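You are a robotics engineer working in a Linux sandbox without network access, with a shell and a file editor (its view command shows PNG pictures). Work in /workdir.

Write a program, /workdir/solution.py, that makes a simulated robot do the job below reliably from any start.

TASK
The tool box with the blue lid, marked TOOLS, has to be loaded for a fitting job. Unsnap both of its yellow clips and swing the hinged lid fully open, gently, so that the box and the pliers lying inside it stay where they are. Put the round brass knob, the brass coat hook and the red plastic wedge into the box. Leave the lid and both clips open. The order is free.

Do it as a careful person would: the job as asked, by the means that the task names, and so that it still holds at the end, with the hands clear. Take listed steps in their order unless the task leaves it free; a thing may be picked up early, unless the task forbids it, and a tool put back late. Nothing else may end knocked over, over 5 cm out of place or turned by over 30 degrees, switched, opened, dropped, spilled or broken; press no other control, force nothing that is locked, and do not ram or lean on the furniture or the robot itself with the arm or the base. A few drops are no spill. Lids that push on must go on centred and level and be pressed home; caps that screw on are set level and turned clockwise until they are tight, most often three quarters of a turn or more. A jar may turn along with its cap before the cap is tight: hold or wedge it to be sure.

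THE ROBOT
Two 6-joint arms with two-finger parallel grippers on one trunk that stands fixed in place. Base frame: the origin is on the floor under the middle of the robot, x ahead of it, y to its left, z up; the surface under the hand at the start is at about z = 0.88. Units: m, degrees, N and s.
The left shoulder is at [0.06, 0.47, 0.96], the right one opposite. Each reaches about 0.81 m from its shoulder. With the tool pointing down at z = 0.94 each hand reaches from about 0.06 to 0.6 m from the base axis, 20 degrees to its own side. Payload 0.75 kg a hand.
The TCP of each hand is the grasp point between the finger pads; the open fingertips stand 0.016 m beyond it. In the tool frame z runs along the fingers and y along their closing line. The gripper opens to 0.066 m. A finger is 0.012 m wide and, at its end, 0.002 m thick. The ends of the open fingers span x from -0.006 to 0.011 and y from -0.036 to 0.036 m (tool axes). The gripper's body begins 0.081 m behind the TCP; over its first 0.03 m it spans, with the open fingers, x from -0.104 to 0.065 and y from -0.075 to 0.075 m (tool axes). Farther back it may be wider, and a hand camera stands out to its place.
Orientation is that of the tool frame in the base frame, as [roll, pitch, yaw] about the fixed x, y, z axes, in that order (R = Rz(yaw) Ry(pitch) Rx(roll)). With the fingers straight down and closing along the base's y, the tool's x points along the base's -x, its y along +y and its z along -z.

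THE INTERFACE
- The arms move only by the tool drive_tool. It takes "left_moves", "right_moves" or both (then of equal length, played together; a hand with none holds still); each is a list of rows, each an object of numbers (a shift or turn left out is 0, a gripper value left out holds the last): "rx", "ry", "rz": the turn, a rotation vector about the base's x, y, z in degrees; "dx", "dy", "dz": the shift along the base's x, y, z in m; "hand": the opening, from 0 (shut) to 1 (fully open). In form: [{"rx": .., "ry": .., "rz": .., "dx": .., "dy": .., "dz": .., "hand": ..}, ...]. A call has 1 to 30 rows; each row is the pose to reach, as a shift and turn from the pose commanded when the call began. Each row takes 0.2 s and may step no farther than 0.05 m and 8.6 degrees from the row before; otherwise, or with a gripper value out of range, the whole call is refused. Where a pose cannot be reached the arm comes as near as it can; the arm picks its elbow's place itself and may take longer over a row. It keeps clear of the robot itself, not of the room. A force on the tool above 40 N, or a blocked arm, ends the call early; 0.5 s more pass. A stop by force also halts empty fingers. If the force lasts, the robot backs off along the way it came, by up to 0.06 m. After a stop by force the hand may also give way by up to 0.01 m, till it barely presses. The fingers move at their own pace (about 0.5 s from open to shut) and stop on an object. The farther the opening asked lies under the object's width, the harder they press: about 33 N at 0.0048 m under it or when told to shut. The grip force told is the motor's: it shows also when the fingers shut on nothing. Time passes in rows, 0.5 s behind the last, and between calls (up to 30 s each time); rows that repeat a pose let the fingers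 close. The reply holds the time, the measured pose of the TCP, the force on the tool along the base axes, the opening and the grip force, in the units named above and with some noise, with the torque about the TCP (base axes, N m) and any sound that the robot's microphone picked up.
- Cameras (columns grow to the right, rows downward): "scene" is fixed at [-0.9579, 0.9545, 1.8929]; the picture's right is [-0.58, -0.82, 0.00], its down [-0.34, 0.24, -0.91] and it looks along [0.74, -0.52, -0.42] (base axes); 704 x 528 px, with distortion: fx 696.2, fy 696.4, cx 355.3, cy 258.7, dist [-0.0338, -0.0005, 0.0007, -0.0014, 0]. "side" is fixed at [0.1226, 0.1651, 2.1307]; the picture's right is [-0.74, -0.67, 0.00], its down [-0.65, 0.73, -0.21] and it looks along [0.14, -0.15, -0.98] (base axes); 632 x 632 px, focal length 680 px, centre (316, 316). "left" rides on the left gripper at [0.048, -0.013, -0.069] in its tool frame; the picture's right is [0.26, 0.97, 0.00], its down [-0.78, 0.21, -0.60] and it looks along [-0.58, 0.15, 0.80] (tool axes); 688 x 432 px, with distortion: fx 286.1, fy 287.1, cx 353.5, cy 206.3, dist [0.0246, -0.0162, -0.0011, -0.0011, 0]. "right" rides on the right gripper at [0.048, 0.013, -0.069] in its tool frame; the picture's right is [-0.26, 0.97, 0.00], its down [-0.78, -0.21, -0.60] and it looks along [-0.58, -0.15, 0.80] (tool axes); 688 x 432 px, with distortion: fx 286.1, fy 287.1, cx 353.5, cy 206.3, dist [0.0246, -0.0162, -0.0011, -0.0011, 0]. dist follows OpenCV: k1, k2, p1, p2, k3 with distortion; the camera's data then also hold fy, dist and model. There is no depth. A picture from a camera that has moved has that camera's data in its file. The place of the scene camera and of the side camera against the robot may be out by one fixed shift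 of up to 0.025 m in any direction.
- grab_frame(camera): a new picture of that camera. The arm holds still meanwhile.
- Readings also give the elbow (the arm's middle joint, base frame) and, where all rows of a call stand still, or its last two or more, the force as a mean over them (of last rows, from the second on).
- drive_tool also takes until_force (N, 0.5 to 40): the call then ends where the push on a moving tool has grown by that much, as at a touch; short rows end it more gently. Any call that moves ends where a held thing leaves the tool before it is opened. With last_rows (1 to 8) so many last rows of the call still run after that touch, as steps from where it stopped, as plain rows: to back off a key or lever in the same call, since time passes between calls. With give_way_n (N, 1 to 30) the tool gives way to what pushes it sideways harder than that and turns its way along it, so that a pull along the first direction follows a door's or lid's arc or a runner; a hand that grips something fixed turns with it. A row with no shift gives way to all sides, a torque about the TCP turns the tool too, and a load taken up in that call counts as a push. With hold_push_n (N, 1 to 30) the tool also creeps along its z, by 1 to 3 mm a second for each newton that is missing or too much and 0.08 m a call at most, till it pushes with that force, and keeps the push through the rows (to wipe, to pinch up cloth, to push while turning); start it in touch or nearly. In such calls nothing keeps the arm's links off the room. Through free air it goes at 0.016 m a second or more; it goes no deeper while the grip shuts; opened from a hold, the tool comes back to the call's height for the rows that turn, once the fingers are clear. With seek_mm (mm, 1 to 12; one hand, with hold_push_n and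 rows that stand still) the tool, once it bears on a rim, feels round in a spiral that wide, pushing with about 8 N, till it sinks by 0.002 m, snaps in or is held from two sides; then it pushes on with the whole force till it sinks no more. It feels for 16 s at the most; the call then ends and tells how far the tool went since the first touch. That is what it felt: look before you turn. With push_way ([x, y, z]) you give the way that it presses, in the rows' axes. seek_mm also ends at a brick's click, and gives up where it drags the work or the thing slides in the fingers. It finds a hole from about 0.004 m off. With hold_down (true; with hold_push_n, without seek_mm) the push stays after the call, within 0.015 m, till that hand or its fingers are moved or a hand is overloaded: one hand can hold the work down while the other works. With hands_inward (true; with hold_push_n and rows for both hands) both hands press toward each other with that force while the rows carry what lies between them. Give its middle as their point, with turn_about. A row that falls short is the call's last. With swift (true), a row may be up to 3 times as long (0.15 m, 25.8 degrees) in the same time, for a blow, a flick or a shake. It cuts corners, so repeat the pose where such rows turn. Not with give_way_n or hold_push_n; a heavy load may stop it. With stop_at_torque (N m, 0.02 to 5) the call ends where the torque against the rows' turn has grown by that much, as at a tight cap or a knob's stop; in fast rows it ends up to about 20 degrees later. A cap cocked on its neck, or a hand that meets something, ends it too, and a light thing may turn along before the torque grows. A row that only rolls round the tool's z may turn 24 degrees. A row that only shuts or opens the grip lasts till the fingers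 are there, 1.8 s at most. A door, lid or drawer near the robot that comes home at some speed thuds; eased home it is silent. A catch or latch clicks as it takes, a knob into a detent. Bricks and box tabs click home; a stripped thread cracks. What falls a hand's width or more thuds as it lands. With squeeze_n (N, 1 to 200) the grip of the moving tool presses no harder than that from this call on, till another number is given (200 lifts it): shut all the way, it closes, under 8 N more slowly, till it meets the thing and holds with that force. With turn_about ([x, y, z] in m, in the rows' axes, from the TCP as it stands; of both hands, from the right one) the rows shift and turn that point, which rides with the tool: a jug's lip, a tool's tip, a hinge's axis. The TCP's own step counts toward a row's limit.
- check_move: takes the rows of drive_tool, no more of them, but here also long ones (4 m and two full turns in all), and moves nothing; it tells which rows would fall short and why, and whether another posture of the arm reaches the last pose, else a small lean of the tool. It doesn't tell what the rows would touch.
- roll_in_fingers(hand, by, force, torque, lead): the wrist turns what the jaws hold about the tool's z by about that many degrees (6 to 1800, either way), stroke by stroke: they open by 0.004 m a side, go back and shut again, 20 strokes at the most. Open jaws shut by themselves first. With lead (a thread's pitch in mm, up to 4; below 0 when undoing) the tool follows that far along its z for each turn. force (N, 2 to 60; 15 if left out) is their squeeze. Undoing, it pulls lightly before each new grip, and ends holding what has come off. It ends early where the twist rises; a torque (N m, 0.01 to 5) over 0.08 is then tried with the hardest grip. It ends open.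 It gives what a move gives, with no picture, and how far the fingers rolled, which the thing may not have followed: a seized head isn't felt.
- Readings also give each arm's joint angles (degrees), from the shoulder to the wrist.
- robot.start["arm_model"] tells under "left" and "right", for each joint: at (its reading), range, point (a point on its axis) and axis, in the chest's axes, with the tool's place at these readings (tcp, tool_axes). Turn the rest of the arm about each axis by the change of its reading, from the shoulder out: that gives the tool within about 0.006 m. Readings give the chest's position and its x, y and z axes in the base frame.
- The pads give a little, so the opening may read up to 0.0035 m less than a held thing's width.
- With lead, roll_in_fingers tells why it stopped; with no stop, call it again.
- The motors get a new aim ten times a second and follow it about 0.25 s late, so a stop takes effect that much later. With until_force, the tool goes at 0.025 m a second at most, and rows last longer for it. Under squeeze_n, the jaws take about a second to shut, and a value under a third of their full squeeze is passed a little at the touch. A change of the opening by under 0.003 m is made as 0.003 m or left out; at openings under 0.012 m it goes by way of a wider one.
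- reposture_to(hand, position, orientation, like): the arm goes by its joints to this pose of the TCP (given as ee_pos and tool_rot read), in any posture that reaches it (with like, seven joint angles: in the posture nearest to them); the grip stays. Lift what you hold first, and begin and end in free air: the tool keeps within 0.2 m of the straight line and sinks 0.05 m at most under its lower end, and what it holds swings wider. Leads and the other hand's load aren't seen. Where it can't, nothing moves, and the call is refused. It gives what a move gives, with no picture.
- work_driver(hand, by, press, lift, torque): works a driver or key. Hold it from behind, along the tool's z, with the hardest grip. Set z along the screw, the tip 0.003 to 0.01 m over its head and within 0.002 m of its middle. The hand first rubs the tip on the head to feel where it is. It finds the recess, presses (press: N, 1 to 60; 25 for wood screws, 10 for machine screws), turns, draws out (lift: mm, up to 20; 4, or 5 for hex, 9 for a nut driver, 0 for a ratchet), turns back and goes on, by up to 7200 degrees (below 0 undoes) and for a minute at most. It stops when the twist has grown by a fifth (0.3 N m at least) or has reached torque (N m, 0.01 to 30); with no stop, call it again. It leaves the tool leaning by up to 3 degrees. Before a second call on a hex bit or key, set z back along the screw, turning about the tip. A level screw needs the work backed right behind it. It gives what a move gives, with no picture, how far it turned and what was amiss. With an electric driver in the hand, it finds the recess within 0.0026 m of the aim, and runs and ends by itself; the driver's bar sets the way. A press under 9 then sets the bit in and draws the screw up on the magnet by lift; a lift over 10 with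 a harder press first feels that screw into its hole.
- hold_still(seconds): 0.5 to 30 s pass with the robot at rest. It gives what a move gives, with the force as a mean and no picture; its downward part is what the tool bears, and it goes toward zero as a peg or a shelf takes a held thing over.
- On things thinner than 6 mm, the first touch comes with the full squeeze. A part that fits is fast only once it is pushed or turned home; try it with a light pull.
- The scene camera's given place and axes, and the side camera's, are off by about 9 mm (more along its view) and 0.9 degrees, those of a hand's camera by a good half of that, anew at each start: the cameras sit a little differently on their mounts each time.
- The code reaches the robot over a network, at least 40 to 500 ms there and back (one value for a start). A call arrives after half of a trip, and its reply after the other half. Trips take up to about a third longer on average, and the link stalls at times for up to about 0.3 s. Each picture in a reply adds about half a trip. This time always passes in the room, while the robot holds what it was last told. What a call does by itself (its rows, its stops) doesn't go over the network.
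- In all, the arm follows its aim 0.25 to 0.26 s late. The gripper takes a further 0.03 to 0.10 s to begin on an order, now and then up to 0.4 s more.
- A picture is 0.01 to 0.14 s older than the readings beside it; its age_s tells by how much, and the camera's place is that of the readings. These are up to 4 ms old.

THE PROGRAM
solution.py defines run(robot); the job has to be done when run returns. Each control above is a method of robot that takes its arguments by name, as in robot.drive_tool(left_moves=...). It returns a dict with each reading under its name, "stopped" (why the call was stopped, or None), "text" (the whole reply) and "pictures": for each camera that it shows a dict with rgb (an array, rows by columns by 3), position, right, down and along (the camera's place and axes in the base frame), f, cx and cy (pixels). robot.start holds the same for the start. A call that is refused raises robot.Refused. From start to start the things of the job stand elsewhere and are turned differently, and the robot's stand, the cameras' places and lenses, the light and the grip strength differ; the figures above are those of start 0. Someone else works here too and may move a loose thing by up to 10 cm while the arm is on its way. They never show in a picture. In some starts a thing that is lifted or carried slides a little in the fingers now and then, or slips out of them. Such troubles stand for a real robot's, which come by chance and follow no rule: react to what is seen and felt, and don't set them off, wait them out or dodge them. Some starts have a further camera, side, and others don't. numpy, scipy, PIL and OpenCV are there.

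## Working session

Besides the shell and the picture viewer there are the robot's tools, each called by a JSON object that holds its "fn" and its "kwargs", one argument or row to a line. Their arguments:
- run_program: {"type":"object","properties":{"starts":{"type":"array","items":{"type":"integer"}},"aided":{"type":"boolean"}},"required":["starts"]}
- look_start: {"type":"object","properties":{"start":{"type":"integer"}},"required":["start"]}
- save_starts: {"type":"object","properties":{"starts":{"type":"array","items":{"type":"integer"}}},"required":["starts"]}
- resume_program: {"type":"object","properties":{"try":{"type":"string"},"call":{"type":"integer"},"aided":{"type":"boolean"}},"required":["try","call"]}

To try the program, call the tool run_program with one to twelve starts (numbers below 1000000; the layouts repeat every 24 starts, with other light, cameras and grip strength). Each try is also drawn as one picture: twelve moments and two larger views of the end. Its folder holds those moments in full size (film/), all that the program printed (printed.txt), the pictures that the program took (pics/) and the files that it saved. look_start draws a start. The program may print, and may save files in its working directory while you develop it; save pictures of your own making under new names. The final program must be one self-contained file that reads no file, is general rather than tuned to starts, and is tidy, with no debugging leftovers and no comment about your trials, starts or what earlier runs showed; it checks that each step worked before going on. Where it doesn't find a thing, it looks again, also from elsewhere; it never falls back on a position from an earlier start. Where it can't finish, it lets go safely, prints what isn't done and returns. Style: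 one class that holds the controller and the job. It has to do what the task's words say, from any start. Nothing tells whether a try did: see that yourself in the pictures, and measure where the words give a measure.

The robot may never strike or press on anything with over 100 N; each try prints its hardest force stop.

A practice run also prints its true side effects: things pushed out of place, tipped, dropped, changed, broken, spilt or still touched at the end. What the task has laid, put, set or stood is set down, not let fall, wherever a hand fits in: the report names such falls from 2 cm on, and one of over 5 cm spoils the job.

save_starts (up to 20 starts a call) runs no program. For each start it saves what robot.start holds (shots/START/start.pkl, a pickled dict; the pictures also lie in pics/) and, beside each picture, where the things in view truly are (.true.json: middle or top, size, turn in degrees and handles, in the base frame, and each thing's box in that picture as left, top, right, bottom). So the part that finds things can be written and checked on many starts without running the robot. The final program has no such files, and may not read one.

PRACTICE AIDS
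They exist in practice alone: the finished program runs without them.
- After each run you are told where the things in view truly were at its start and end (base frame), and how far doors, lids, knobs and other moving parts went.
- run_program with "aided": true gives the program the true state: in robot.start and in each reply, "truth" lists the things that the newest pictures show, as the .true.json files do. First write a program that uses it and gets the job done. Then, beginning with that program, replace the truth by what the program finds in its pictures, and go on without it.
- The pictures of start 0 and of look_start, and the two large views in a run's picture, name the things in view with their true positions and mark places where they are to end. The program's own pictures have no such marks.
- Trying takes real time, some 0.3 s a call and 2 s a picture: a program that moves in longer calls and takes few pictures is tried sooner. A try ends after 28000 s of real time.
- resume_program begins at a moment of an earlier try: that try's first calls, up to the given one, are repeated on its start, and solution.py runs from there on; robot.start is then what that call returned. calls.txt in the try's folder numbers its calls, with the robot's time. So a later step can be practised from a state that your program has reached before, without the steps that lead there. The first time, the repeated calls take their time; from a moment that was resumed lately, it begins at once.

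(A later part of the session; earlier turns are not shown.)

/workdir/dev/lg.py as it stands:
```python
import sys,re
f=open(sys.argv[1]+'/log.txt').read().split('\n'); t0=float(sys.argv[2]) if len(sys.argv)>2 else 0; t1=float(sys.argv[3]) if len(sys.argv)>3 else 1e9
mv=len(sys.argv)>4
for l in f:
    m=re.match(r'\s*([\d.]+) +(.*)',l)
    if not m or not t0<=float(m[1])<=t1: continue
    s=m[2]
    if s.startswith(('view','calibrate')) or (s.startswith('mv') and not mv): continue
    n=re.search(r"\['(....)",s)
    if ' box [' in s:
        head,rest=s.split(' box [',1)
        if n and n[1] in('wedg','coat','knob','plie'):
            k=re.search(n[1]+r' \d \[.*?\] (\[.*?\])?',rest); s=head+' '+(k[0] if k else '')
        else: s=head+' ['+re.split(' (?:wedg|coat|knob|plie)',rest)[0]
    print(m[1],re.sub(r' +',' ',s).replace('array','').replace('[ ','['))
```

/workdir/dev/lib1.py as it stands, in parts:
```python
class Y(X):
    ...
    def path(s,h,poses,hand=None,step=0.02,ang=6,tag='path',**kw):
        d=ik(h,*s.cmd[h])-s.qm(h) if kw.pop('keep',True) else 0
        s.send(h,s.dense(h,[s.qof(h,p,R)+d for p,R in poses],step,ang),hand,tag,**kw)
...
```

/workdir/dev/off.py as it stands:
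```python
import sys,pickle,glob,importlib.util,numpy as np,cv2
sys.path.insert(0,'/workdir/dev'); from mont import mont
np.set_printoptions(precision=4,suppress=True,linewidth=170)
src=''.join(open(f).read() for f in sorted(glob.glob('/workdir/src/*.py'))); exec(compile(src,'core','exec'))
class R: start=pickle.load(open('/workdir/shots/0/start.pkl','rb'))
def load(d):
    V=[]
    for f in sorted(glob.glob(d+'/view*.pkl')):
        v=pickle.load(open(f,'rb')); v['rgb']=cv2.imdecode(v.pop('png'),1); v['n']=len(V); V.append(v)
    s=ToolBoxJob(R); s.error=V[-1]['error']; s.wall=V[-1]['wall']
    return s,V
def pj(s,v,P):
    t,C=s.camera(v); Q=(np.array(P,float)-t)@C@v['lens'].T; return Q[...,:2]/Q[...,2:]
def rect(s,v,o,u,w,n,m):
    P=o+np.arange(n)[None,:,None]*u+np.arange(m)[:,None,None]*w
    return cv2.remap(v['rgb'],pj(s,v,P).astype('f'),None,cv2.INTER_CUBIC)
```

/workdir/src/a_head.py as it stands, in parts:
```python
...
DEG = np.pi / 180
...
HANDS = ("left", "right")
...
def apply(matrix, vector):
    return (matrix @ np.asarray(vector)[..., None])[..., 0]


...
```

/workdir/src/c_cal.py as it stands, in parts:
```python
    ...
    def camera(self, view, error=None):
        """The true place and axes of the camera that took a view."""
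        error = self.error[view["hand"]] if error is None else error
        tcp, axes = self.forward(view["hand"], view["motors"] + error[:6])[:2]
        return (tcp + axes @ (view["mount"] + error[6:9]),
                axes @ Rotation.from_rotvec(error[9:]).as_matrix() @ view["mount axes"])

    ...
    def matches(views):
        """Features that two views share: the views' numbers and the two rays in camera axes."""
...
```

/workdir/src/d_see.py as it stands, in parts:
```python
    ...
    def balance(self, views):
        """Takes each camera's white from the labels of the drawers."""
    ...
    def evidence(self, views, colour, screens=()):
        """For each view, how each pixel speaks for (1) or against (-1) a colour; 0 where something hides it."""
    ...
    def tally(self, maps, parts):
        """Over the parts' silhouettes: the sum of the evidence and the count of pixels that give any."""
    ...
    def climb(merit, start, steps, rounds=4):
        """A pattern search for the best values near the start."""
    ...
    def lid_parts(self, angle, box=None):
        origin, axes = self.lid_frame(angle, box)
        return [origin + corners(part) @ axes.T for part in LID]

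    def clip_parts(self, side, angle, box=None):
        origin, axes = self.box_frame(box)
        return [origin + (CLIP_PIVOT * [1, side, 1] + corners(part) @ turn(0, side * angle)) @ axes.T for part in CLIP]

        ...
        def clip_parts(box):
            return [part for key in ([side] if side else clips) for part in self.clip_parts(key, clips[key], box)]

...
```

```bash
cd /workdir; cat > dev/q8.py <<'E'
import sys,re; sys.path.insert(0,'/workdir/dev')
from off import *
ims=[]
for d in sorted(glob.glob('runs/017*'))+sorted(glob.glob('runs/015*')):
    s,V=load(d); out=[]; last=None; mv=[]
    for v in V[19:]:
        t=v['truth']['tool box']; tb=np.array([*t['centre'][:2],(t['yaw']+90)*DEG])
        if last is not None and np.abs(tb-last)[:2].max()>0.0015: mv.append((v['tag'],round(v['time']),((tb-last)[:2]*1000).round().tolist()))
        last=tb
    for a,b in zip(V[19:],V[20:]):
        if b['box'] is not None and (a['box'] is None or np.abs(a['box']-b['box']).max()>0):
            t=a['truth']['tool box']; tb=np.array([*t['centre'][:2],(t['yaw']+90)*DEG]); out.append(((b['box']-tb)*[1000,1000,10/DEG]).round().astype(int).tolist())
    print(d[5:],round(s.wall,3),out,mv)
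    if len(ims)<4 and d[-2:] in('t0','16','19','10'):
        acc=np.median([rect(s,v,np.array([0.4,0.5,0.88]),np.array([0,-.001,0]),np.array([-.001,0,0]),1000,200) for v in V[0:2]+V[20:21]][0:1],0).astype('u1')
        b=rect(s,V[1],np.array([0.4,0.5,0.88]),np.array([0,-.001,0]),np.array([-.001,0,0]),1200,200)
        a=rect(s,V[0],np.array([0.4,0.7,0.88]),np.array([0,-.001,0]),np.array([-.001,0,0]),600,200); b=rect(s,V[1],np.array([0.4,-0.1,0.88]),np.array([0,-.001,0]),np.array([-.001,0,0]),600,200)
        im=np.hstack([a,b]); y=int(round((0.4-(s.wall-0.32))*1000)); im[y,::4]=(255,0,0); ims.append(im)
cv2.imwrite('dev/m1.png',np.vstack(ims)[...,::-1])
E
OMP_NUM_THREADS=1 python3 dev/q8.py
```

```text
017_start0 0.568 [[-9, 7, 6], [-7, 7, 14], [-4, 11, 20], [-9, 9, 6], [-8, 7, 9]] []
017_start12 0.573 [[-8, -4, -2], [-13, -4, -6], [-13, -4, -6], [-11, -4, -9], [-12, -2, -12]] [('inspect_clip', 83, [1.0, -4.0])]
017_start16 0.574 [[1, 6, 8], [2, 5, 16], [2, 7, 18], [1, 7, 8], [0, 6, 11]] [('locate', 564, [-3.0, 7.0])]
017_start17 0.574 [[-1, -2, -1], [1, -2, 10], [-2, -1, 10], [-1, 1, 5], [-1, -1, 6]] [('inspect_clip', 82, [1.0, -2.0])]
017_start19 0.618 [[-8, 1, 0], [-5, 1, 18], [-6, 1, 8], [-8, 0, -6], [-7, 2, 8]] [('inspect_clip', 89, [1.0, -3.0])]
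017_start3 0.574 [[-3, -1, 0], [-2, -1, 8], [-3, 0, 8], [-3, 3, 0], [-4, 1, 4]] []
017_start7 0.578 [[3, 0, 1], [5, 0, 11], [5, 1, 10], [4, 2, -9], [4, 1, 0]] []
017_start9 0.565 [[-9, 2, 2], [-6, 2, 8], [-5, 5, 12], [-8, 5, 2], [-8, 2, 6]] [('inspect_clip', 90, [1.0, -2.0]), ('inspect_clip', 124, [0.0, 2.0])]
015_start10 0.624 [[1, 2, -4], [13, 2, 24], [9, 5, 26], [2, 5, 8], [5, 2, 10]] []
015_start13 0.575 [[0, 0, 2], [0, 0, 8], [0, 2, 8], [1, 2, 0], [0, 1, 3]] []
015_start2 0.573 [[-3, -1, -1], [-3, -1, -8], [-3, 2, -8], [-2, -1, -9], [-3, -1, -8]] []
015_start5 0.574 [[-2, -3, -4], [-1, -2, 2], [-1, -2, 4], [-1, -2, -8], [-2, -3, -2]] []
```

View /workdir/dev/m1.png

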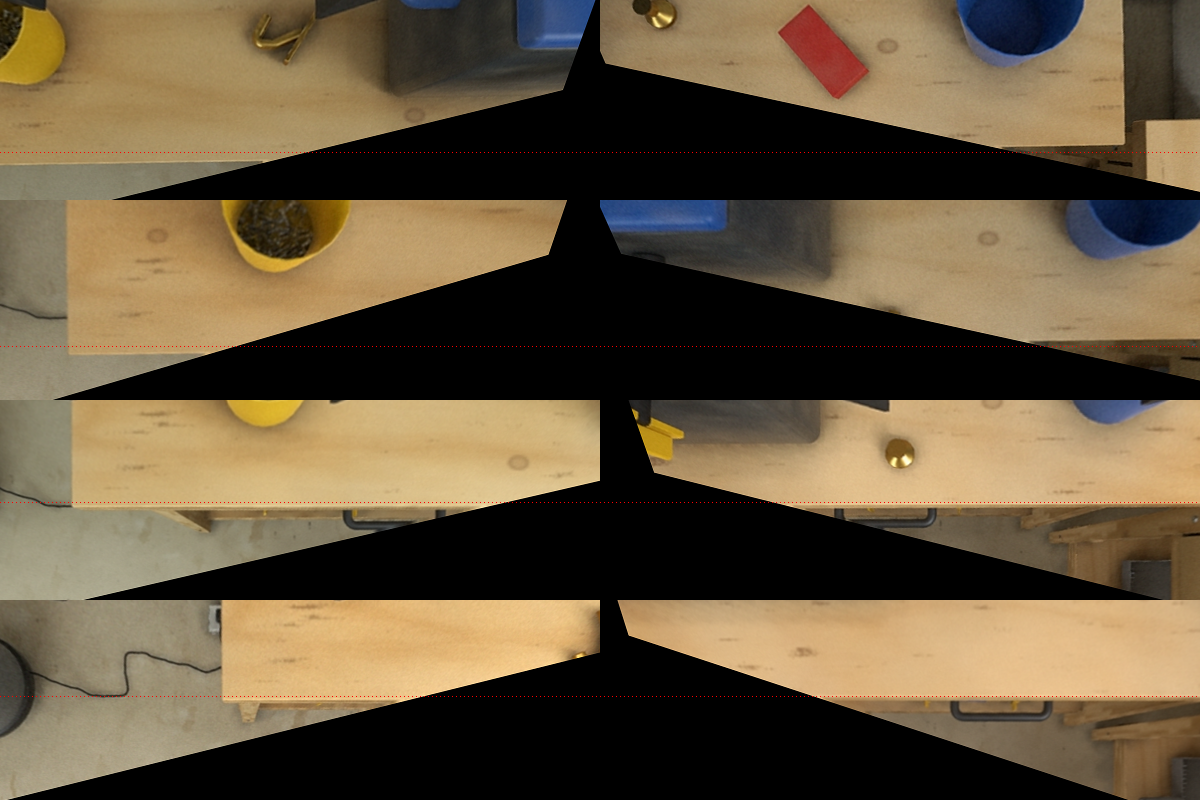

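```bash
cd /workdir; cat > dev/q9.py <<'E'
import sys,re; sys.path.insert(0,'/workdir/dev')
from off import *
for d in sorted(glob.glob('runs/017*'))+sorted(glob.glob('runs/015*'))+sorted(glob.glob('runs/014*')):
    s,V=load(d); S=V[:20]; s.balance(S)
    pairs,rays=s.matches(S); pickle.dump((pairs,rays),open(d+'/matches.pk','wb'))
    places,axes=map(np.array,zip(*(s.camera(v) for v in S)))
    (a,b),base=apply(axes[pairs],rays),places[pairs[1]]-places[pairs[0]]; n=np.cross(a,b)
    miss=(n*base).sum(1)/np.sqrt((np.cross(a,base)**2+np.cross(b,base)**2).sum(1)+1e-9)
    dep=(np.cross(base,b)*n).sum(1)/((n**2).sum(1)+1e-9); P=places[pairs[0]]+dep[:,None]*a
    g=(abs(miss)<0.2*DEG)&(dep>0.1)&(dep<1)&(abs(P[:,2]-0.88)<0.02)&(P[:,0]<s.wall)
    t=V[19]['truth']['tool box']; tb=np.array([*t['centre'][:2],(t['yaw']+90)*DEG]); out=[]
    for h in HANDS:
        W=[v for v in S if v['hand']==h]; blue,yellow=s.evidence(W,'blue'),s.evidence(W,'yellow')
        def merit(b):
            up=Z*b[3]
            return s.tally(blue,[p+up for p in s.lid_parts(0,b[:3])])[0]+2*s.tally(yellow,[p+up for k in (1,-1) for p in s.clip_parts(k,0,b[:3])])[0]
        b4=s.climb(merit,np.r_[tb,0],[.004,.004,1*DEG,.004],4)[0]; out.append(((b4-np.r_[tb,0])*[1000,1000,10/DEG,1000]).round().astype(int).tolist())
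    th=[]
    for nm,tn in(('coat hook','coat hook'),('knob','cabinet knob'),('wedge','levelling wedge')):
        v=[v for v in V if nm in v['found']][0]; th.append(((v['found'][nm][1][:2]-v['truth'][tn]['centre'][:2])*1000).round().astype(int).tolist())
    print(d[5:],'bench pts',g.sum(),(np.percentile(P[g,2]-0.88,[25,50,75])*1000).round(1) if g.any() else '',out,th)
E
OMP_NUM_THREADS=1 timeout 560 python3 dev/q9.py; python3 dev/lg.py runs/017_start12 130 330 1 | grep -B6 -A12 "passed" | cut -c1-150 | head -24
```

```text
017_start0 bench pts 55 [-3.6 -1.   3.3] [[-11, 8, 8, 2], [-8, 6, 5, 0]] [[-10, 8], [-2, 8], [0, 7]]
017_start12 bench pts 23 [-6.7 -4.6  2.8] [[-7, -3, 0, -4], [-6, -6, -5, -6]] [[-6, -5], [-9, -4], [-8, -4]]
017_start16 bench pts 27 [0.7 4.1 7.9] [[-1, 8, 6, 2], [0, 6, 6, 2]] [[3, 8], [7, 5], [11, 8]]
017_start17 bench pts 25 [ 0.3  6.8 11.9] [[-1, -2, 4, 0], [-2, -3, 0, 1]] [[-2, -3], [3, 0], [3, 1]]
017_start19 bench pts 29 [-0.5  3.6  7.8] [[-6, 0, 4, -2], [-8, 1, -1, 0]] [[-3, -5], [-5, 1], [-3, 2]]
017_start3 bench pts 17 [-7.7 -0.2  4.7] [[-3, -2, -1, 0], [-2, -1, -5, 0]] [[6, -2], [-1, 2], [0, -1]]
017_start7 bench pts 60 [1.2 4.  6.9] [[3, -1, 1, 2], [6, 1, -8, 0]] [[6, -6], [5, 2], [5, 3]]
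017_start9 bench pts 29 [3.8 7.4 9.5] [[-10, 3, 4, 5], [-10, 1, 4, 5]] [[-3, 6], [-5, 5], [-3, 5]]
015_start10 bench pts 32 [-0.4  4.1  8.5] [[2, 2, 5, 3], [-1, 2, -3, 5]] [[2, 0], [4, 3], [6, 4]]
015_start13 bench pts 86 [-1.5  2.3  5.5] [[0, 1, 5, 0], [-1, -1, 0, 2]] [[2, -3], [3, 2], [4, 3]]
015_start2 bench pts 40 [-2.1  0.6  4.6] [[-6, 2, -4, 3], [-3, -3, -4, 2]] [[2, -3], [0, -2], [0, -4]]
015_start5 bench pts 41 [0.8 2.6 5. ] [[-1, -2, -1, 0], [-3, -4, -5, 2]] [[0, -3], [-1, -1], [1, -1]]
014_start1 bench pts 29 [-1.3  2.5  5.6] [[-3, -4, -2, 1], [-3, -6, -10, 1]] [[5, -2], [-4, -4], [-6, -4]]
014_start4 bench pts 34 [ 0.3  3.5 11.6] [[-1, 4, 2, -1], [-3, 0, 1, 1]] [[1, -1], [2, 2], [2, 3]]
158.4 take ['coat hook'] coat 0 [0.416 0.299] [-6, -2, 1]
160.0 mv l put_in [0.4199 0.291 0.9359] err [1.6 0.2 -5.1] F [0.2, 1.2, -10.6] w 0.0459 q [-26, 12, 98, 0, 70, 73] 
163.4 mv l put_in [0.3664 -0.016 1.1018] err [-2.1 1.1 -0.6] F [-4.8, 11.0, -4.8] w 0.0459 q [-64, 45, 15, 19, 102, 63] 
166.2 mv l put_in [0.4217 -0.0209 0.9469] err [-2.2 1. -12.9] F [10.3, -18.4, 6.1] w 0.0459 q [-59, 54, 27, 16, 89, 63] 
167.3 mv l put_in [0.434 -0.022 0.9272] err [-2.9 1.1 0.6] F [1.0, -2.3, 4.9] w 0.0459 q [-58, 54, 30, 16, 84, 63] 
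168.1 mv l put_in [0.439 -0.0224 0.9223] err [2.1 0.7 -4.3] F [18.1, -29.2, 2.5] w 0.0459 q [-58, 54, 31, 17, 83, 61] 
169.2 mv l put_in [0.4364 -0.0236 0.9244] err [0. 0. 0.] F [-16.5, 26.1, -6.8] w 0.0459 q [-58, 54, 32, 17, 82, 61] ['stops so far: 1, the hardest at 
169.2 put_in ['coat hook'] RAISED RuntimeError('a move was stopped in row 1 (left hand): the force on the tool passed its limit at 40 N (the readings 
171.2 mv l let_go [0.4105 -0.0229 0.9906] err [2.7 -0.8 -8.5] F [-6.5, 13.8, -5.6] w 0.0459 q [-60, 54, 18, 18, 96, 63] ['stops so far: 1, the hardest
175.7 mv l let_go [0.4205 0.2898 0.9367] err [2.2 -1. -4.3] F [16.2, -8.2, -1.0] w 0.0459 q [-27, 12, 98, 0, 70, 71] ['stops so far: 1, the hardest at
177.7 mv l let_go [0.4193 0.2918 0.899 ] err [1. 1. 1.] F [2.7, -2.3, 6.8] w 0.0459 q [-26, 15, 103, 0, 63, 71] ['stops so far: 1, the hardest at 40 N
178.7 mv l let_go [0.4193 0.292 0.8979] err [0.9 1.2 -0.1] F [-3.6, 1.7, 3.0] w 0.0577 q [-26, 15, 103, 0, 63, 71] ['stops so far: 1, the hardest at 4
179.5 mv l let_go [0.4192 0.2922 0.8977] err [0.8 1.4 -0.3] F [2.6, -1.2, 4.9] w 0.0658 q [-26, 15, 103, 0, 63, 71] ['stops so far: 1, the hardest at 
180.9 mv l let_go [0.4211 0.2929 0.9322] err [1.9 0.5 -5.5] F [-0.5, -0.8, -9.2] w 0.0658 q [-26, 13, 98, 0, 69, 71] ['stops so far: 1, the hardest at
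181.7 mv l let_go [0.4212 0.2929 0.9327] err [2. 0.5 -5. ] F [-0.4, 0.3, -9.0] w 0.0658 q [-26, 13, 98, 0, 70, 71] ['stops so far: 1, the hardest at 4
181.7 let_go [] [0.399 -0.13 -0.003] [-12, -2, -1] ang [90, 91, 104] [90.0, 90.0, 97.0]
183.1 mv l locate [0.4234 0.3158 0.989 ] err [2.9 -0.5 -5.2] F [0.3, -1.1, -8.8] w 0.0658 q [-23, 6, 96, -1, 75, 99] ['stops so far: 1, the hardest at
183.1 recognise ['coat hook'] 0 ('coat hook', 0, (0.82), (1.0)) 
183.1 locate ['coat hook'] coat 0 [0.418 0.3 ] [-4, -3, 0]
183.1 landing ['coat hook'] price 2.36 left hold 0.04 tilt -5 w 0.045 (([0.0161, 0.1163]), ([-48., -6., 11., 27.])) 3.1s
```

```bash
cd /workdir; python3 dev/lg.py runs/017_start19 130 700 | grep -E "landing|shift|put_in|RAISED|MOVED" | cut -c1-130 | awk 'NR<9 || NR>66'; python3 dev/lg.py runs/017_start9 125 180 | cut -c1-120; python3 dev/lg.py runs/017_start16 480 600 1 | grep -E "landing|put_in|MOVED" | cut -c1-140; cat dev/lay.py
```

```text
154.1 landing ['coat hook'] price 104.50 left hold 1.25 tilt -50 w 0.045 (([0.0545, 0.0998]), ([-36., 22., 12., 5.])) 2.0s
154.1 landing ['coat hook'] price 102.48 left hold 0.12 tilt -20 w 0.045 (([0.0482, 0.1143]), ([-38., -3., 17., 29.])) 2.8s
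154.1 shifting ['coat hook'] price 104.98 left hold 0.14 tilt 25 w 0.000 [0.493 0.2383 3.2856] 3.3s
161.3 landing ['coat hook'] price 104.39 left hold 1.22 tilt -50 w 0.045 (([0.0542, 0.0999]), ([325., 22., 11., 1.])) 2.2s
161.3 landing ['coat hook'] price 103.15 left hold 0.22 tilt -40 w 0.045 (([0.0424, 0.1186]), ([321., 19., 20., 13.])) 2.9s
161.3 shifting ['coat hook'] price 105.66 left hold 0.14 tilt 25 w 0.000 [0.4935 0.2378 3.2725] 3.4s
168.4 landing ['coat hook'] price 104.65 left hold 1.19 tilt -50 w 0.045 (([0.0505, 0.1075]), ([334., 22., 11., 3.])) 2.1s
168.4 landing ['coat hook'] price 102.66 left hold 0.17 tilt -30 w 0.045 (([0.0499, 0.1119]), ([317., 8., 15., 30.])) 2.9s
395.4 landing ['coat hook'] price 102.34 left hold 0.17 tilt -30 w 0.045 (([0.0484, 0.1128]), ([318., 7., 17., 2.])) 3.2s
395.4 landing ['coat hook'] price 103.13 left hold 0.14 tilt -25 w 0.045 (([0.0418, 0.1135]), ([-27., 1., 10., 11.])) 3.4s
395.4 shifting ['coat hook'] price 103.35 left hold 0.02 tilt 0 w 0.045 [0.4963 0.2438 4.0972] 4.3s
404.6 landing ['coat hook'] price 102.22 left hold 0.09 tilt -15 w 0.045 (([0.0488, 0.1119]), ([319., -7., 15., 5.])) 3.4s
404.6 landing ['coat hook'] price 102.21 left hold 0.09 tilt -15 w 0.045 (([0.0491, 0.1119]), ([316., -8., 17., 10.])) 3.6s
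404.6 shifting ['coat hook'] price 102.42 left hold 0.02 tilt 0 w 0.045 [0.4958 0.2438 4.0841] 4.5s
414.2 landing ['coat hook'] price 103.52 left hold 0.20 tilt -35 w 0.045 (([0.0165, 0.1197]), ([2., 9., 1., 17.])) 4.6s
414.2 landing ['coat hook'] price 102.22 left hold 0.14 tilt -25 w 0.045 (([0.0487, 0.1125]), ([-43., 4., 14., 8.])) 5.0s
414.2 shifting ['coat hook'] price 102.43 left hold 0.02 tilt 0 w 0.045 [0.4963 0.2438 4.0841] 5.9s
446.7 shift ['coat hook'] coat 0 [0.494 0.242] [-28, -47, 0]
447.8 MOVED coat hook [0.522, 0.289, 0.887] [0.498, 0.246, 0.887] tilt 0
447.8 landing ['coat hook'] price 103.49 left hold 0.12 tilt -20 w 0.045 (([0.0411, 0.1172]), ([1., -8., 0., 10.])) 3.7s
447.8 landing ['coat hook'] price 3.01 left hold 0.15 tilt -5 w 0.045 (([0.0559, 0.0977]), ([-41., -22., 11., 18.])) 3.5s
447.8 shifting ['coat hook'] price 3.22 left hold 0.02 tilt 0 w 0.045 [0.4718 0.2001 4.071 ] 4.7s
481.9 shift ['coat hook'] coat 0 [0.47 0.199] [-28, -47, 0]
484.0 MOVED coat hook [0.498, 0.246, 0.887] [0.473, 0.203, 0.887] tilt 0
484.0 landing ['coat hook'] price 102.67 left hold 0.15 tilt -5 w 0.045 (([0.045 , 0.1113]), ([317., -17., 16., 8.])) 4.4s
484.0 landing ['coat hook'] price 102.34 left hold 0.12 tilt -20 w 0.045 (([0.0458, 0.1135]), ([-38., -3., 16., 11.])) 5.0s
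484.0 landing ['coat hook'] price 0.99 right hold 0.78 tilt -45 w 0.045 (([0.0026, 0.1329]), ([-267., 7., -2., 6.])) 4.2s
484.0 shifting ['coat hook'] price 1.60 left hold 0.02 tilt 0 w 0.045 [0.3303 0.2001 4.0841] 10.4s
520.3 shift ['coat hook'] coat 0 [0.329 0.199] [-144, -4, 0]
522.4 MOVED coat hook [0.473, 0.203, 0.887] [0.331, 0.201, 0.887] tilt 0
522.4 landing ['coat hook'] price 103.63 left hold 0.17 tilt -30 w 0.045 (([0.016 , 0.1167]), ([-356., 5., -1., 22.])) 2.9s
522.4 landing ['coat hook'] price 1.06 right hold 0.87 tilt -45 w 0.045 (([0.0023, 0.1348]), ([-270., 9., -0., 16.])) 2.6s
567.3 MOVED coat hook [0.331, 0.201, 0.887] [0.459, 0.006, 0.892] tilt 0
567.3 put_in ['coat hook'] False coat 0 [0.458 0.009] [-1, 3, 3]
580.8 landing ['wedge'] price 1.11 right hold 0.07 tilt 5 w 0.042 (([0.0333, -0.1308]), ([63., 2., -18., 15.])) 3.5s
621.9 MOVED levelling wedge [0.487, -0.467, 0.887] [0.502, -0.248, 0.892] tilt 0
621.9 put_in ['wedge'] True wedg 0 [0.498 -0.246] [-4, 2, 0]
624.9 landing ['knob'] price 0.35 right hold 0.11 tilt 15 w 0.018 (([-0.0203, -0.1215]), ([46., -5., -5., 23.])) 3.3s
658.4 MOVED cabinet knob [0.35, -0.401, 0.892] [0.441, -0.247, 0.897] tilt 0
658.4 put_in ['knob'] False knob 0 [0.437 -0.248] [-4, -1, 144]
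158.8 inspect_lid ['left'] [0.365 0.052 0.01 ] [-9, 2, 1] ang [89, 89, 93] [90.0, 90.0, 100.0]
158.8 open_lid [] RAISED RuntimeError('the lid is not fully open')
162.4 let_go [] [0.365 0.052 0.01 ] [-9, 2, 1] ang [89, 89, 93] [90.0, 90.0, 100.0]
164.2 inspect_lid ['left'] [0.365 0.052 0.01 ] [-9, 2, 1] ang [89, 89, 95] [90.0, 90.0, 100.0]
536.4 landing ['wedge'] price 1.45 right hold 0.47 tilt 5 w 0.042 (([-0.0269, -0.1249]), ([-316., 7., -4., 36.])) 5.2s
564.2 MOVED tool [0.411, -0.138, 0.96] [0.408, -0.131, 0.96] tilt 0
564.2 MOVED levelling wedge [0.536, -0.571, 0.887] [0.425, -0.494, 0.887] tilt 0
564.2 landing ['wedge'] price 1.13 right hold 0.20 tilt -10 w 0.042 (([0.0174, 0.1347]), ([-214., -1., -16., 29.])) 4.2s
580.5 mv r put_in [0.4359 -0.4878 0.9365] err [0.3 -0.8 -5.1] F [0.0, 1.1, -10.3] w 0.0408 q [-4, 2, 112, 3, 56, -15] 
587.8 mv r put_in [0.4269 -0.0655 1.1021] err [-0.9 -0.2 1.5] F [2.0, 1.7, 5.3] w 0.0408 q [40, 11, 79, 27, 51, -121] 
590.6 mv r put_in [0.4248 -0.0148 0.9605] err [-1.7 -0.5 2.5] F [4.2, 3.7, 7.3] w 0.0408 q [47, 39, 52, 15, 75, -104] 
591.8 mv r put_in [0.4236 -0.0035 0.9259] err [-2.7 -1.1 1.1] F [-1.2, -1.7, 4.3] w 0.0408 q [47, 42, 54, 15, 71, -104] 
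592.6 mv r put_in [0.4246 -0.0025 0.9218] err [-1.6 -0.1 -3. ] F [-7.8, -7.5, 2.3] w 0.0408 q [47, 42, 54, 15, 71, -104] 
593.4 mv r put_in [0.4267 -0.0021 0.9217] err [0.4 0.3 -3.2] F [-2.1, -2.0, -3.3] w 0.0408 q [47, 42, 54, 14, 70, -104] 
594.2 mv r put_in [0.4271 -0.002 0.9219] err [0.8 0.4 -2.9] F [0.2, 1.1, -4.7] w 0.0408 q [47, 42, 54, 14, 70, -104] 
596.0 mv r put_in [0.4273 0.0016 0.9153] err [1.2 -1.1 4.8] F [-4.5, -5.9, 2.5] w 0.0408 q [48, 43, 54, 15, 69, -104] 
597.9 mv r put_in [0.4272 0.0018 0.9149] err [1.2 -0.9 4.4] F [-7.5, -7.4, -2.2] w 0.0528 q [48, 43, 54, 15, 69, -104] 
from p1 import *
import json
def layout(k):
    T={}
    for f in glob.glob(f'/workdir/shots/{k}/pics/*.true.json')+glob.glob(f'/workdir/shots/{k}/*.true.json'):
        j=json.load(open(f)); j=j if isinstance(j,list) else j.get('things',j)
        for t in j: T[t['name']]=t
    s=ToolBoxJob(R); s.box=tp(T,'tool box'); s.wall=0.625 if k%24 in(10,19) else 0.575; s.clips={1:CLIP_OPEN,-1:CLIP_OPEN}
    s.lid=min(100*DEG,90*DEG+np.arcsin(np.clip((s.wall-s.lid_frame(0)[0][0]-0.016)/0.229,-1,1)))
    s.cups=[np.array(T[n]['centre'][:2]) for n in('parts cup','screw cup') if n in T]
    s.found={n:(0,tp(T,tn)) for n,tn in NM.items() if tn in T}; s.found['pliers']=(0,s.box+[0.003,0,-90*DEG])
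    return s,T
if __name__=='__main__':
  for k in map(int,sys.argv[1:]):
    s,T=layout(k); print(k,'box',s.box[:2])
    for n in('wedge','coat hook','knob'):
      for it in range(3):
        t=time.time(); P=[(s.landing(n,s.holds(h,n)),getattr(s,'report',0)) for h in HANDS]; p,r=min(P,key=lambda p:p[0]['price'])
        if p['price']>2.5:
            q=s.shifting(n)
            print('   SHIFT',n,s.found[n][1],round(float(p['price']),2),'->',round(float(q['price']),2),*((q['hold']['hand'],q['hold']['width'],round(q['hold']['tilt']/DEG),round(q['hold']['price'],2),q['end']-s.found[n][1]) if 'end' in q else ()),round(time.time()-t,1))
            if q['price']<p['price']: s.found[n]=(0,q['end']); continue
        if 'hold' not in p: break
        hd=p['hold']
        print('  ',n[:4],hd['hand'][0],'%.2f hold %.2f tilt %d'%(p['price'],hd['price'],round(hd['tilt']/DEG)),(r[:2]*1000).round(),(r[2:]/DEG).round(),round(time.time()-t,1))
        Rr=p['axes'][0]@hd['axes'].T; c=p['tcps'][0]-Rr@hd['tcp']; s.found[n]=(0,np.r_[c[:2],np.arctan2(Rr[1,0],Rr[0,0])]); break
```

```bash
cd /workdir && wc -l src/*.py dev/*.py && cat src/a_head.py src/a_things.py
```

```text
   110 src/a_head.py
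    52 src/a_things.py
   249 src/b_arm.py
   101 src/c_cal.py
   246 src/d_see.py
   104 src/e_plan.py
   240 src/f_job.py
    17 dev/align.py
    18 dev/close1.py
    34 dev/col.py
    35 dev/col2.py
    19 dev/crop.py
     3 dev/ed.py
     8 dev/err.py
    39 dev/errfit.py
    57 dev/exp1.py
    80 dev/fisher.py
    13 dev/fm.py
     8 dev/fric.py
    27 dev/fric2.py
    23 dev/geo1.py
    19 dev/kin.py
    26 dev/lay.py
    15 dev/lg.py
    77 dev/lib0.py
    36 dev/lib1.py
    16 dev/mont.py
    16 dev/off.py
     6 dev/ortho.py
    19 dev/p1.py
    16 dev/p2.py
    23 dev/p3.py
    15 dev/p4.py
    16 dev/p5.py
    10 dev/p6.py
    15 dev/q1.py
    18 dev/q2.py
    17 dev/q3.py
    24 dev/q4.py
    17 dev/q5.py
    11 dev/q6.py
    12 dev/q7.py
    19 dev/q8.py
    21 dev/q9.py
    30 dev/rec.py
    57 dev/rec2.py
    96 dev/sfm.py
     5 dev/snaps.py
    18 dev/summ.py
    11 dev/t1.py
     7 dev/t2.py
     6 dev/t3.py
    11 dev/t4.py
  2188 total
"""Opens the tool box with the blue lid and sets the knob, the coat hook and the wedge into it.

Lengths are in metres and angles in radians, in the robot's base frame. The box's own frame has
its origin on the bench under its middle, x toward the hinge and y along the hinge.
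"""
import contextlib
import itertools

import cv2
import numpy as np
from scipy.sparse.csgraph import dijkstra
from scipy.spatial.transform import Rotation

DEG = np.pi / 180
X, Y, Z = np.eye(3)
HANDS = ("left", "right")
BENCH = 0.88
LOAD = ("wedge", "coat hook", "knob")
# The last stretch toward a thing, what each finger opens to let go of it, and the opening that lifts the lid.
APPROACH, RELEASE, LID_OPENING = 0.045, 0.006, 0.03
# A plan's price is counted as handy up to the first of these, and rules it out from the second on.
HANDY, BARRED = 2.5, 100.0

# The arms. A posture is six joint angles, counted the same way round on both arms.
UPPER_ARM = np.array([0.06, 0.0, 0.3])
FOREARM, WRIST_TO_TCP, TIP, FULL_OPENING = 0.3, 0.1997, 0.016, 0.066
WRIST_TO_TOOL, DOWN = np.array([Z, Y, -X]), np.array([-X, Y, -Z])
LOWEST = np.array([-170, -98, 16, -165, 14, -168]) * DEG
HIGHEST = np.array([170, 66, 160, 165, 120, 168]) * DEG
MIRROR = {"left": np.ones(6), "right": np.array([-1, 1, 1, -1, 1, -1])}
REST = np.array([0, -19, 91, 0, 109, 0]) * DEG
SURVEY = np.array([
    [90, -60, 130, -75, 90, -90], [40, -25, 85, -60, 110, -95], [10, -15, 65, -60, 110, -60],
    [-25, -20, 105, -70, 35, -75], [-55, -20, 105, 5, 30, -65], [-65, 0, 85, 55, 80, -95],
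    [-60, 0, 50, 15, 95, -60], [-55, -30, 100, 30, 90, 10], [-85, -10, 100, 85, 90, 90]]) * DEG
# What a joint trails its order by: against the way that it turns, and by the arm's weight.
FRICTION = np.array([0.2, 0.65, 0.4, 0.25, 0.05, 0.1]) * DEG
SAG, SAG_BY_REACH = np.array([0, 0, -0.3, 0, 0, 0]) * DEG, np.array([0, -1.6, 0, 0, 0, 0]) * DEG
# Likely size of an arm's errors: six joint zeros, then the shift and turn of its camera's mount.
ERROR_SPREAD = np.r_[np.array([0.6, 0.6, 0.6, 2.5, 2.5, 2.5]) * DEG, [0.006] * 3, [0.6 * DEG] * 3]
# The gripper as spheres (x, y, z, radius) in the tool frame; a finger's y counts from its pad.
FINGER = np.array([[x, 0.001 + 0.22 * back, TIP - back, 0.001 + 0.22 * back]
                   for back in (0.001, 0.008, 0.016, 0.027, 0.04, 0.058, 0.078) for x in (-0.005, 0.007)])
PALM = np.array([[x, y, -0.096, 0.016] for x in (-0.01, 0.01) for y in np.linspace(-0.06, 0.06, 7)]
                + [[0.046, y, -0.078, 0.019] for y in (-0.014, 0.014)] + [[0.03, 0, -0.098, 0.022]]
                + [[-0.083, y, -0.106, 0.026] for y in (-0.008, 0.008)] + [[-0.05, 0, -0.112, 0.026]]
                + [[0, 0, z, 0.036] for z in (-0.125, -0.15, -0.175)])

# The tool box.
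HALF_DEPTH, HALF_LENGTH, HEIGHT, WALL = 0.1, 0.1925, 0.16, 0.005
HINGE = np.array([0.104, 0.0, HEIGHT])
LID_RADIUS, LID_THICKNESS, LID_OPEN = 0.208, 0.016, 100 * DEG
TAB_RADIUS, TAB_STEP = 0.229, 0.009
CLIP_PIVOT, CLIP_OPEN, FIN_FRONT = np.array([-0.116, 0.12, 0.12]), 90 * DEG, -0.139


def unit(vector):
    return vector / np.linalg.norm(vector, axis=-1, keepdims=True)


def turn(axis, angle):
    """Rotation matrices about the x (0), y (1) or z (2) axis."""
    i, j = (axis + 1) % 3, (axis + 2) % 3
    matrix = np.zeros(np.shape(angle) + (3, 3))
    matrix[..., axis, axis] = 1
    matrix[..., i, i] = matrix[..., j, j] = np.cos(angle)
    matrix[..., j, i], matrix[..., i, j] = np.sin(angle), -np.sin(angle)
    return matrix


def frame(z, x):
    """The axes with z as given and x as near as can be to the given one."""
    z = unit(z)
    y = unit(np.cross(z, x))
    return np.stack([np.cross(y, z), y, z], axis=-1)


def flip(matrix):
    return np.swapaxes(matrix, -1, -2)


def apply(matrix, vector):
    return (matrix @ np.asarray(vector)[..., None])[..., 0]


def grid(*ranges):
    return np.array(list(itertools.product(*ranges)), float)


def block(low, high, origin=np.zeros(3), axes=np.eye(3)):
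    """A cuboid (middle, axes, half sizes) from two corners given in some frame."""
    low, high = np.array(low, float), np.array(high, float)
    return origin + axes @ (low + high) / 2, axes, abs(high - low) / 2


def distance_to(blocks, points):
    """The signed distance from each point to the nearest of the cuboids."""
    nearest = np.full(points.shape[:-1], np.inf)
    for middle, axes, half in blocks:
        x, y, z = np.moveaxis(abs((points - middle) @ axes) - half, -1, 0)
        outside = np.sqrt(np.maximum(x, 0) ** 2 + np.maximum(y, 0) ** 2 + np.maximum(z, 0) ** 2)
        nearest = np.minimum(nearest, outside + np.minimum(np.maximum(np.maximum(x, y), z), 0))
    return nearest



def price(*concerns):
    """Concerns run from 0 (none) to 1 (the most allowed); any beyond that makes the price exceed BARRED."""
    concerns = np.maximum(np.broadcast_arrays(*concerns), 0)
    return (concerns ** 2).sum(0) + BARRED * (concerns.max(0) > 1)


def corners(cuboid, margin=0.0):
    middle, axes, half = cuboid
    return middle + grid(*[(-1, 1)] * 3) * (half + margin) @ axes.T


def lathe(*profile):
    """The convex parts of a round body, from (radius, height) along its axis."""
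    rings = [turn(2, np.arange(12) * 30 * DEG) @ [radius, 0, height] for radius, height in profile]
    return [np.vstack(pair) for pair in zip(rings, rings[1:])]


def bent_rod(radius, *bends):
    ball = radius * unit(np.delete(grid(*[(-1, 0, 1)] * 3), 13, axis=0))
    return [np.vstack([a + ball, b + ball]) for a, b in zip(bends, bends[1:])]


def resting(parts, axis=0, degrees=0):
    """The parts turned over and set on the ground."""
    parts = [part @ turn(axis, degrees * DEG).T for part in parts]
    return [part - Z * np.vstack(parts)[:, 2].min() for part in parts]


# Shapes are lists of convex parts.
LID = [block([-0.201, -0.197, 0.003], [-0.004, 0.197, 0.015]), block([-0.225, -0.039, 0.01], [-0.201, 0.039, 0.015])]
CLIP = [block([-0.001, -0.006, -0.034], [0.008, 0.006, 0.056]), block([-0.017, -0.002, -0.03], [0, 0.002, 0.023]),
        block([0, -0.006, 0.05], [0.016, 0.006, 0.055])]
CUP = lathe((0.04, 0), (0.05, 0.08))
KNOB = lathe((0.0125, 0), (0.0145, 0.004), (0.005, 0.0135), (0.0045, 0.022), (0.0085, 0.025))
HOOK = [corners(block([-0.0265, -0.0255, 0], [0.0315, -0.0225, 0.016]))] + bent_rod(
    0.0045, (0.0075, -0.022, 0.007), (-0.018, -0.003, 0.005), (-0.023, 0.0085, 0.005),
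    (-0.018, 0.0145, 0.0045), (0, 0.0155, 0.0045))
WEDGE = [np.array([[x, y, z] for y in (-0.021, 0.021)
                   for x, z in ((-0.045, 0), (-0.045, 0.015), (0.045, 0.002), (0.045, 0))])]
PLIERS = [np.array([[0.02, -0.015, 0], [0.093, 0.015, 0.016]])] + [part for side in (1, -1) for part in bent_rod(
    0.0065, (-0.08, side * 0.021, 0.0065), (-0.03, side * 0.0205, 0.0065), (0.012, side * 0.014, 0.0065))]
# Each thing's colour and the ways it can lie, each with its grasp, which closes along y: x, y and height of
# the contact, height of the fingertips, width, whether it is round seen from above, and its height there.
THINGS = {
    "wedge": ("red", [(WEDGE, (-0.012, 0, 0.006, 0.0005, 0.042, False, 0.01)),
                      (resting(WEDGE, 0, 90), (-0.02, -0.006, 0.03, 0.02, 0.012, False, 0.042))]),
    "coat hook": ("brass", [(HOOK, (-0.008, -0.003, 0.006, 0.0, 0.045, False, 0.007)),
                            (resting(HOOK, 0, 172), (-0.008, 0.002, 0.006, 0.0, 0.045, False, 0.007)),
                            (resting(HOOK, 0, 94), (-0.012, -0.006, 0.04, 0.022, 0.009, False, 0.045))]),
    "knob": ("brass", [(KNOB, (0, 0, 0.024, 0.012, 0.018, True, 0.024)),
                       (resting(KNOB, 1, 106), (0.004, 0, 0.014, 0.003, 0.03, False, 0.028)),
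                       (resting(KNOB, 1, 180), (0, 0, 0.02, 0.008, 0.03, True, 0.024))]),
    "pliers": ("red", [(PLIERS, None)])}
# A colour passes tests on log(red / green) and log(blue / green) against white: weights, threshold, softness.
COLOURS = {"blue": [(-1, 1, 0.35, 0.15)], "red": [(1, 0.5, 0.45, 0.2)],
           "yellow": [(-1.4, -1, 0.45, 0.2), (1, 0, 0.0, 0.05)], "brass": [(-1.4, -1, 0.14, 0.07), (1, 0, -0.03, 0.05)]}
```

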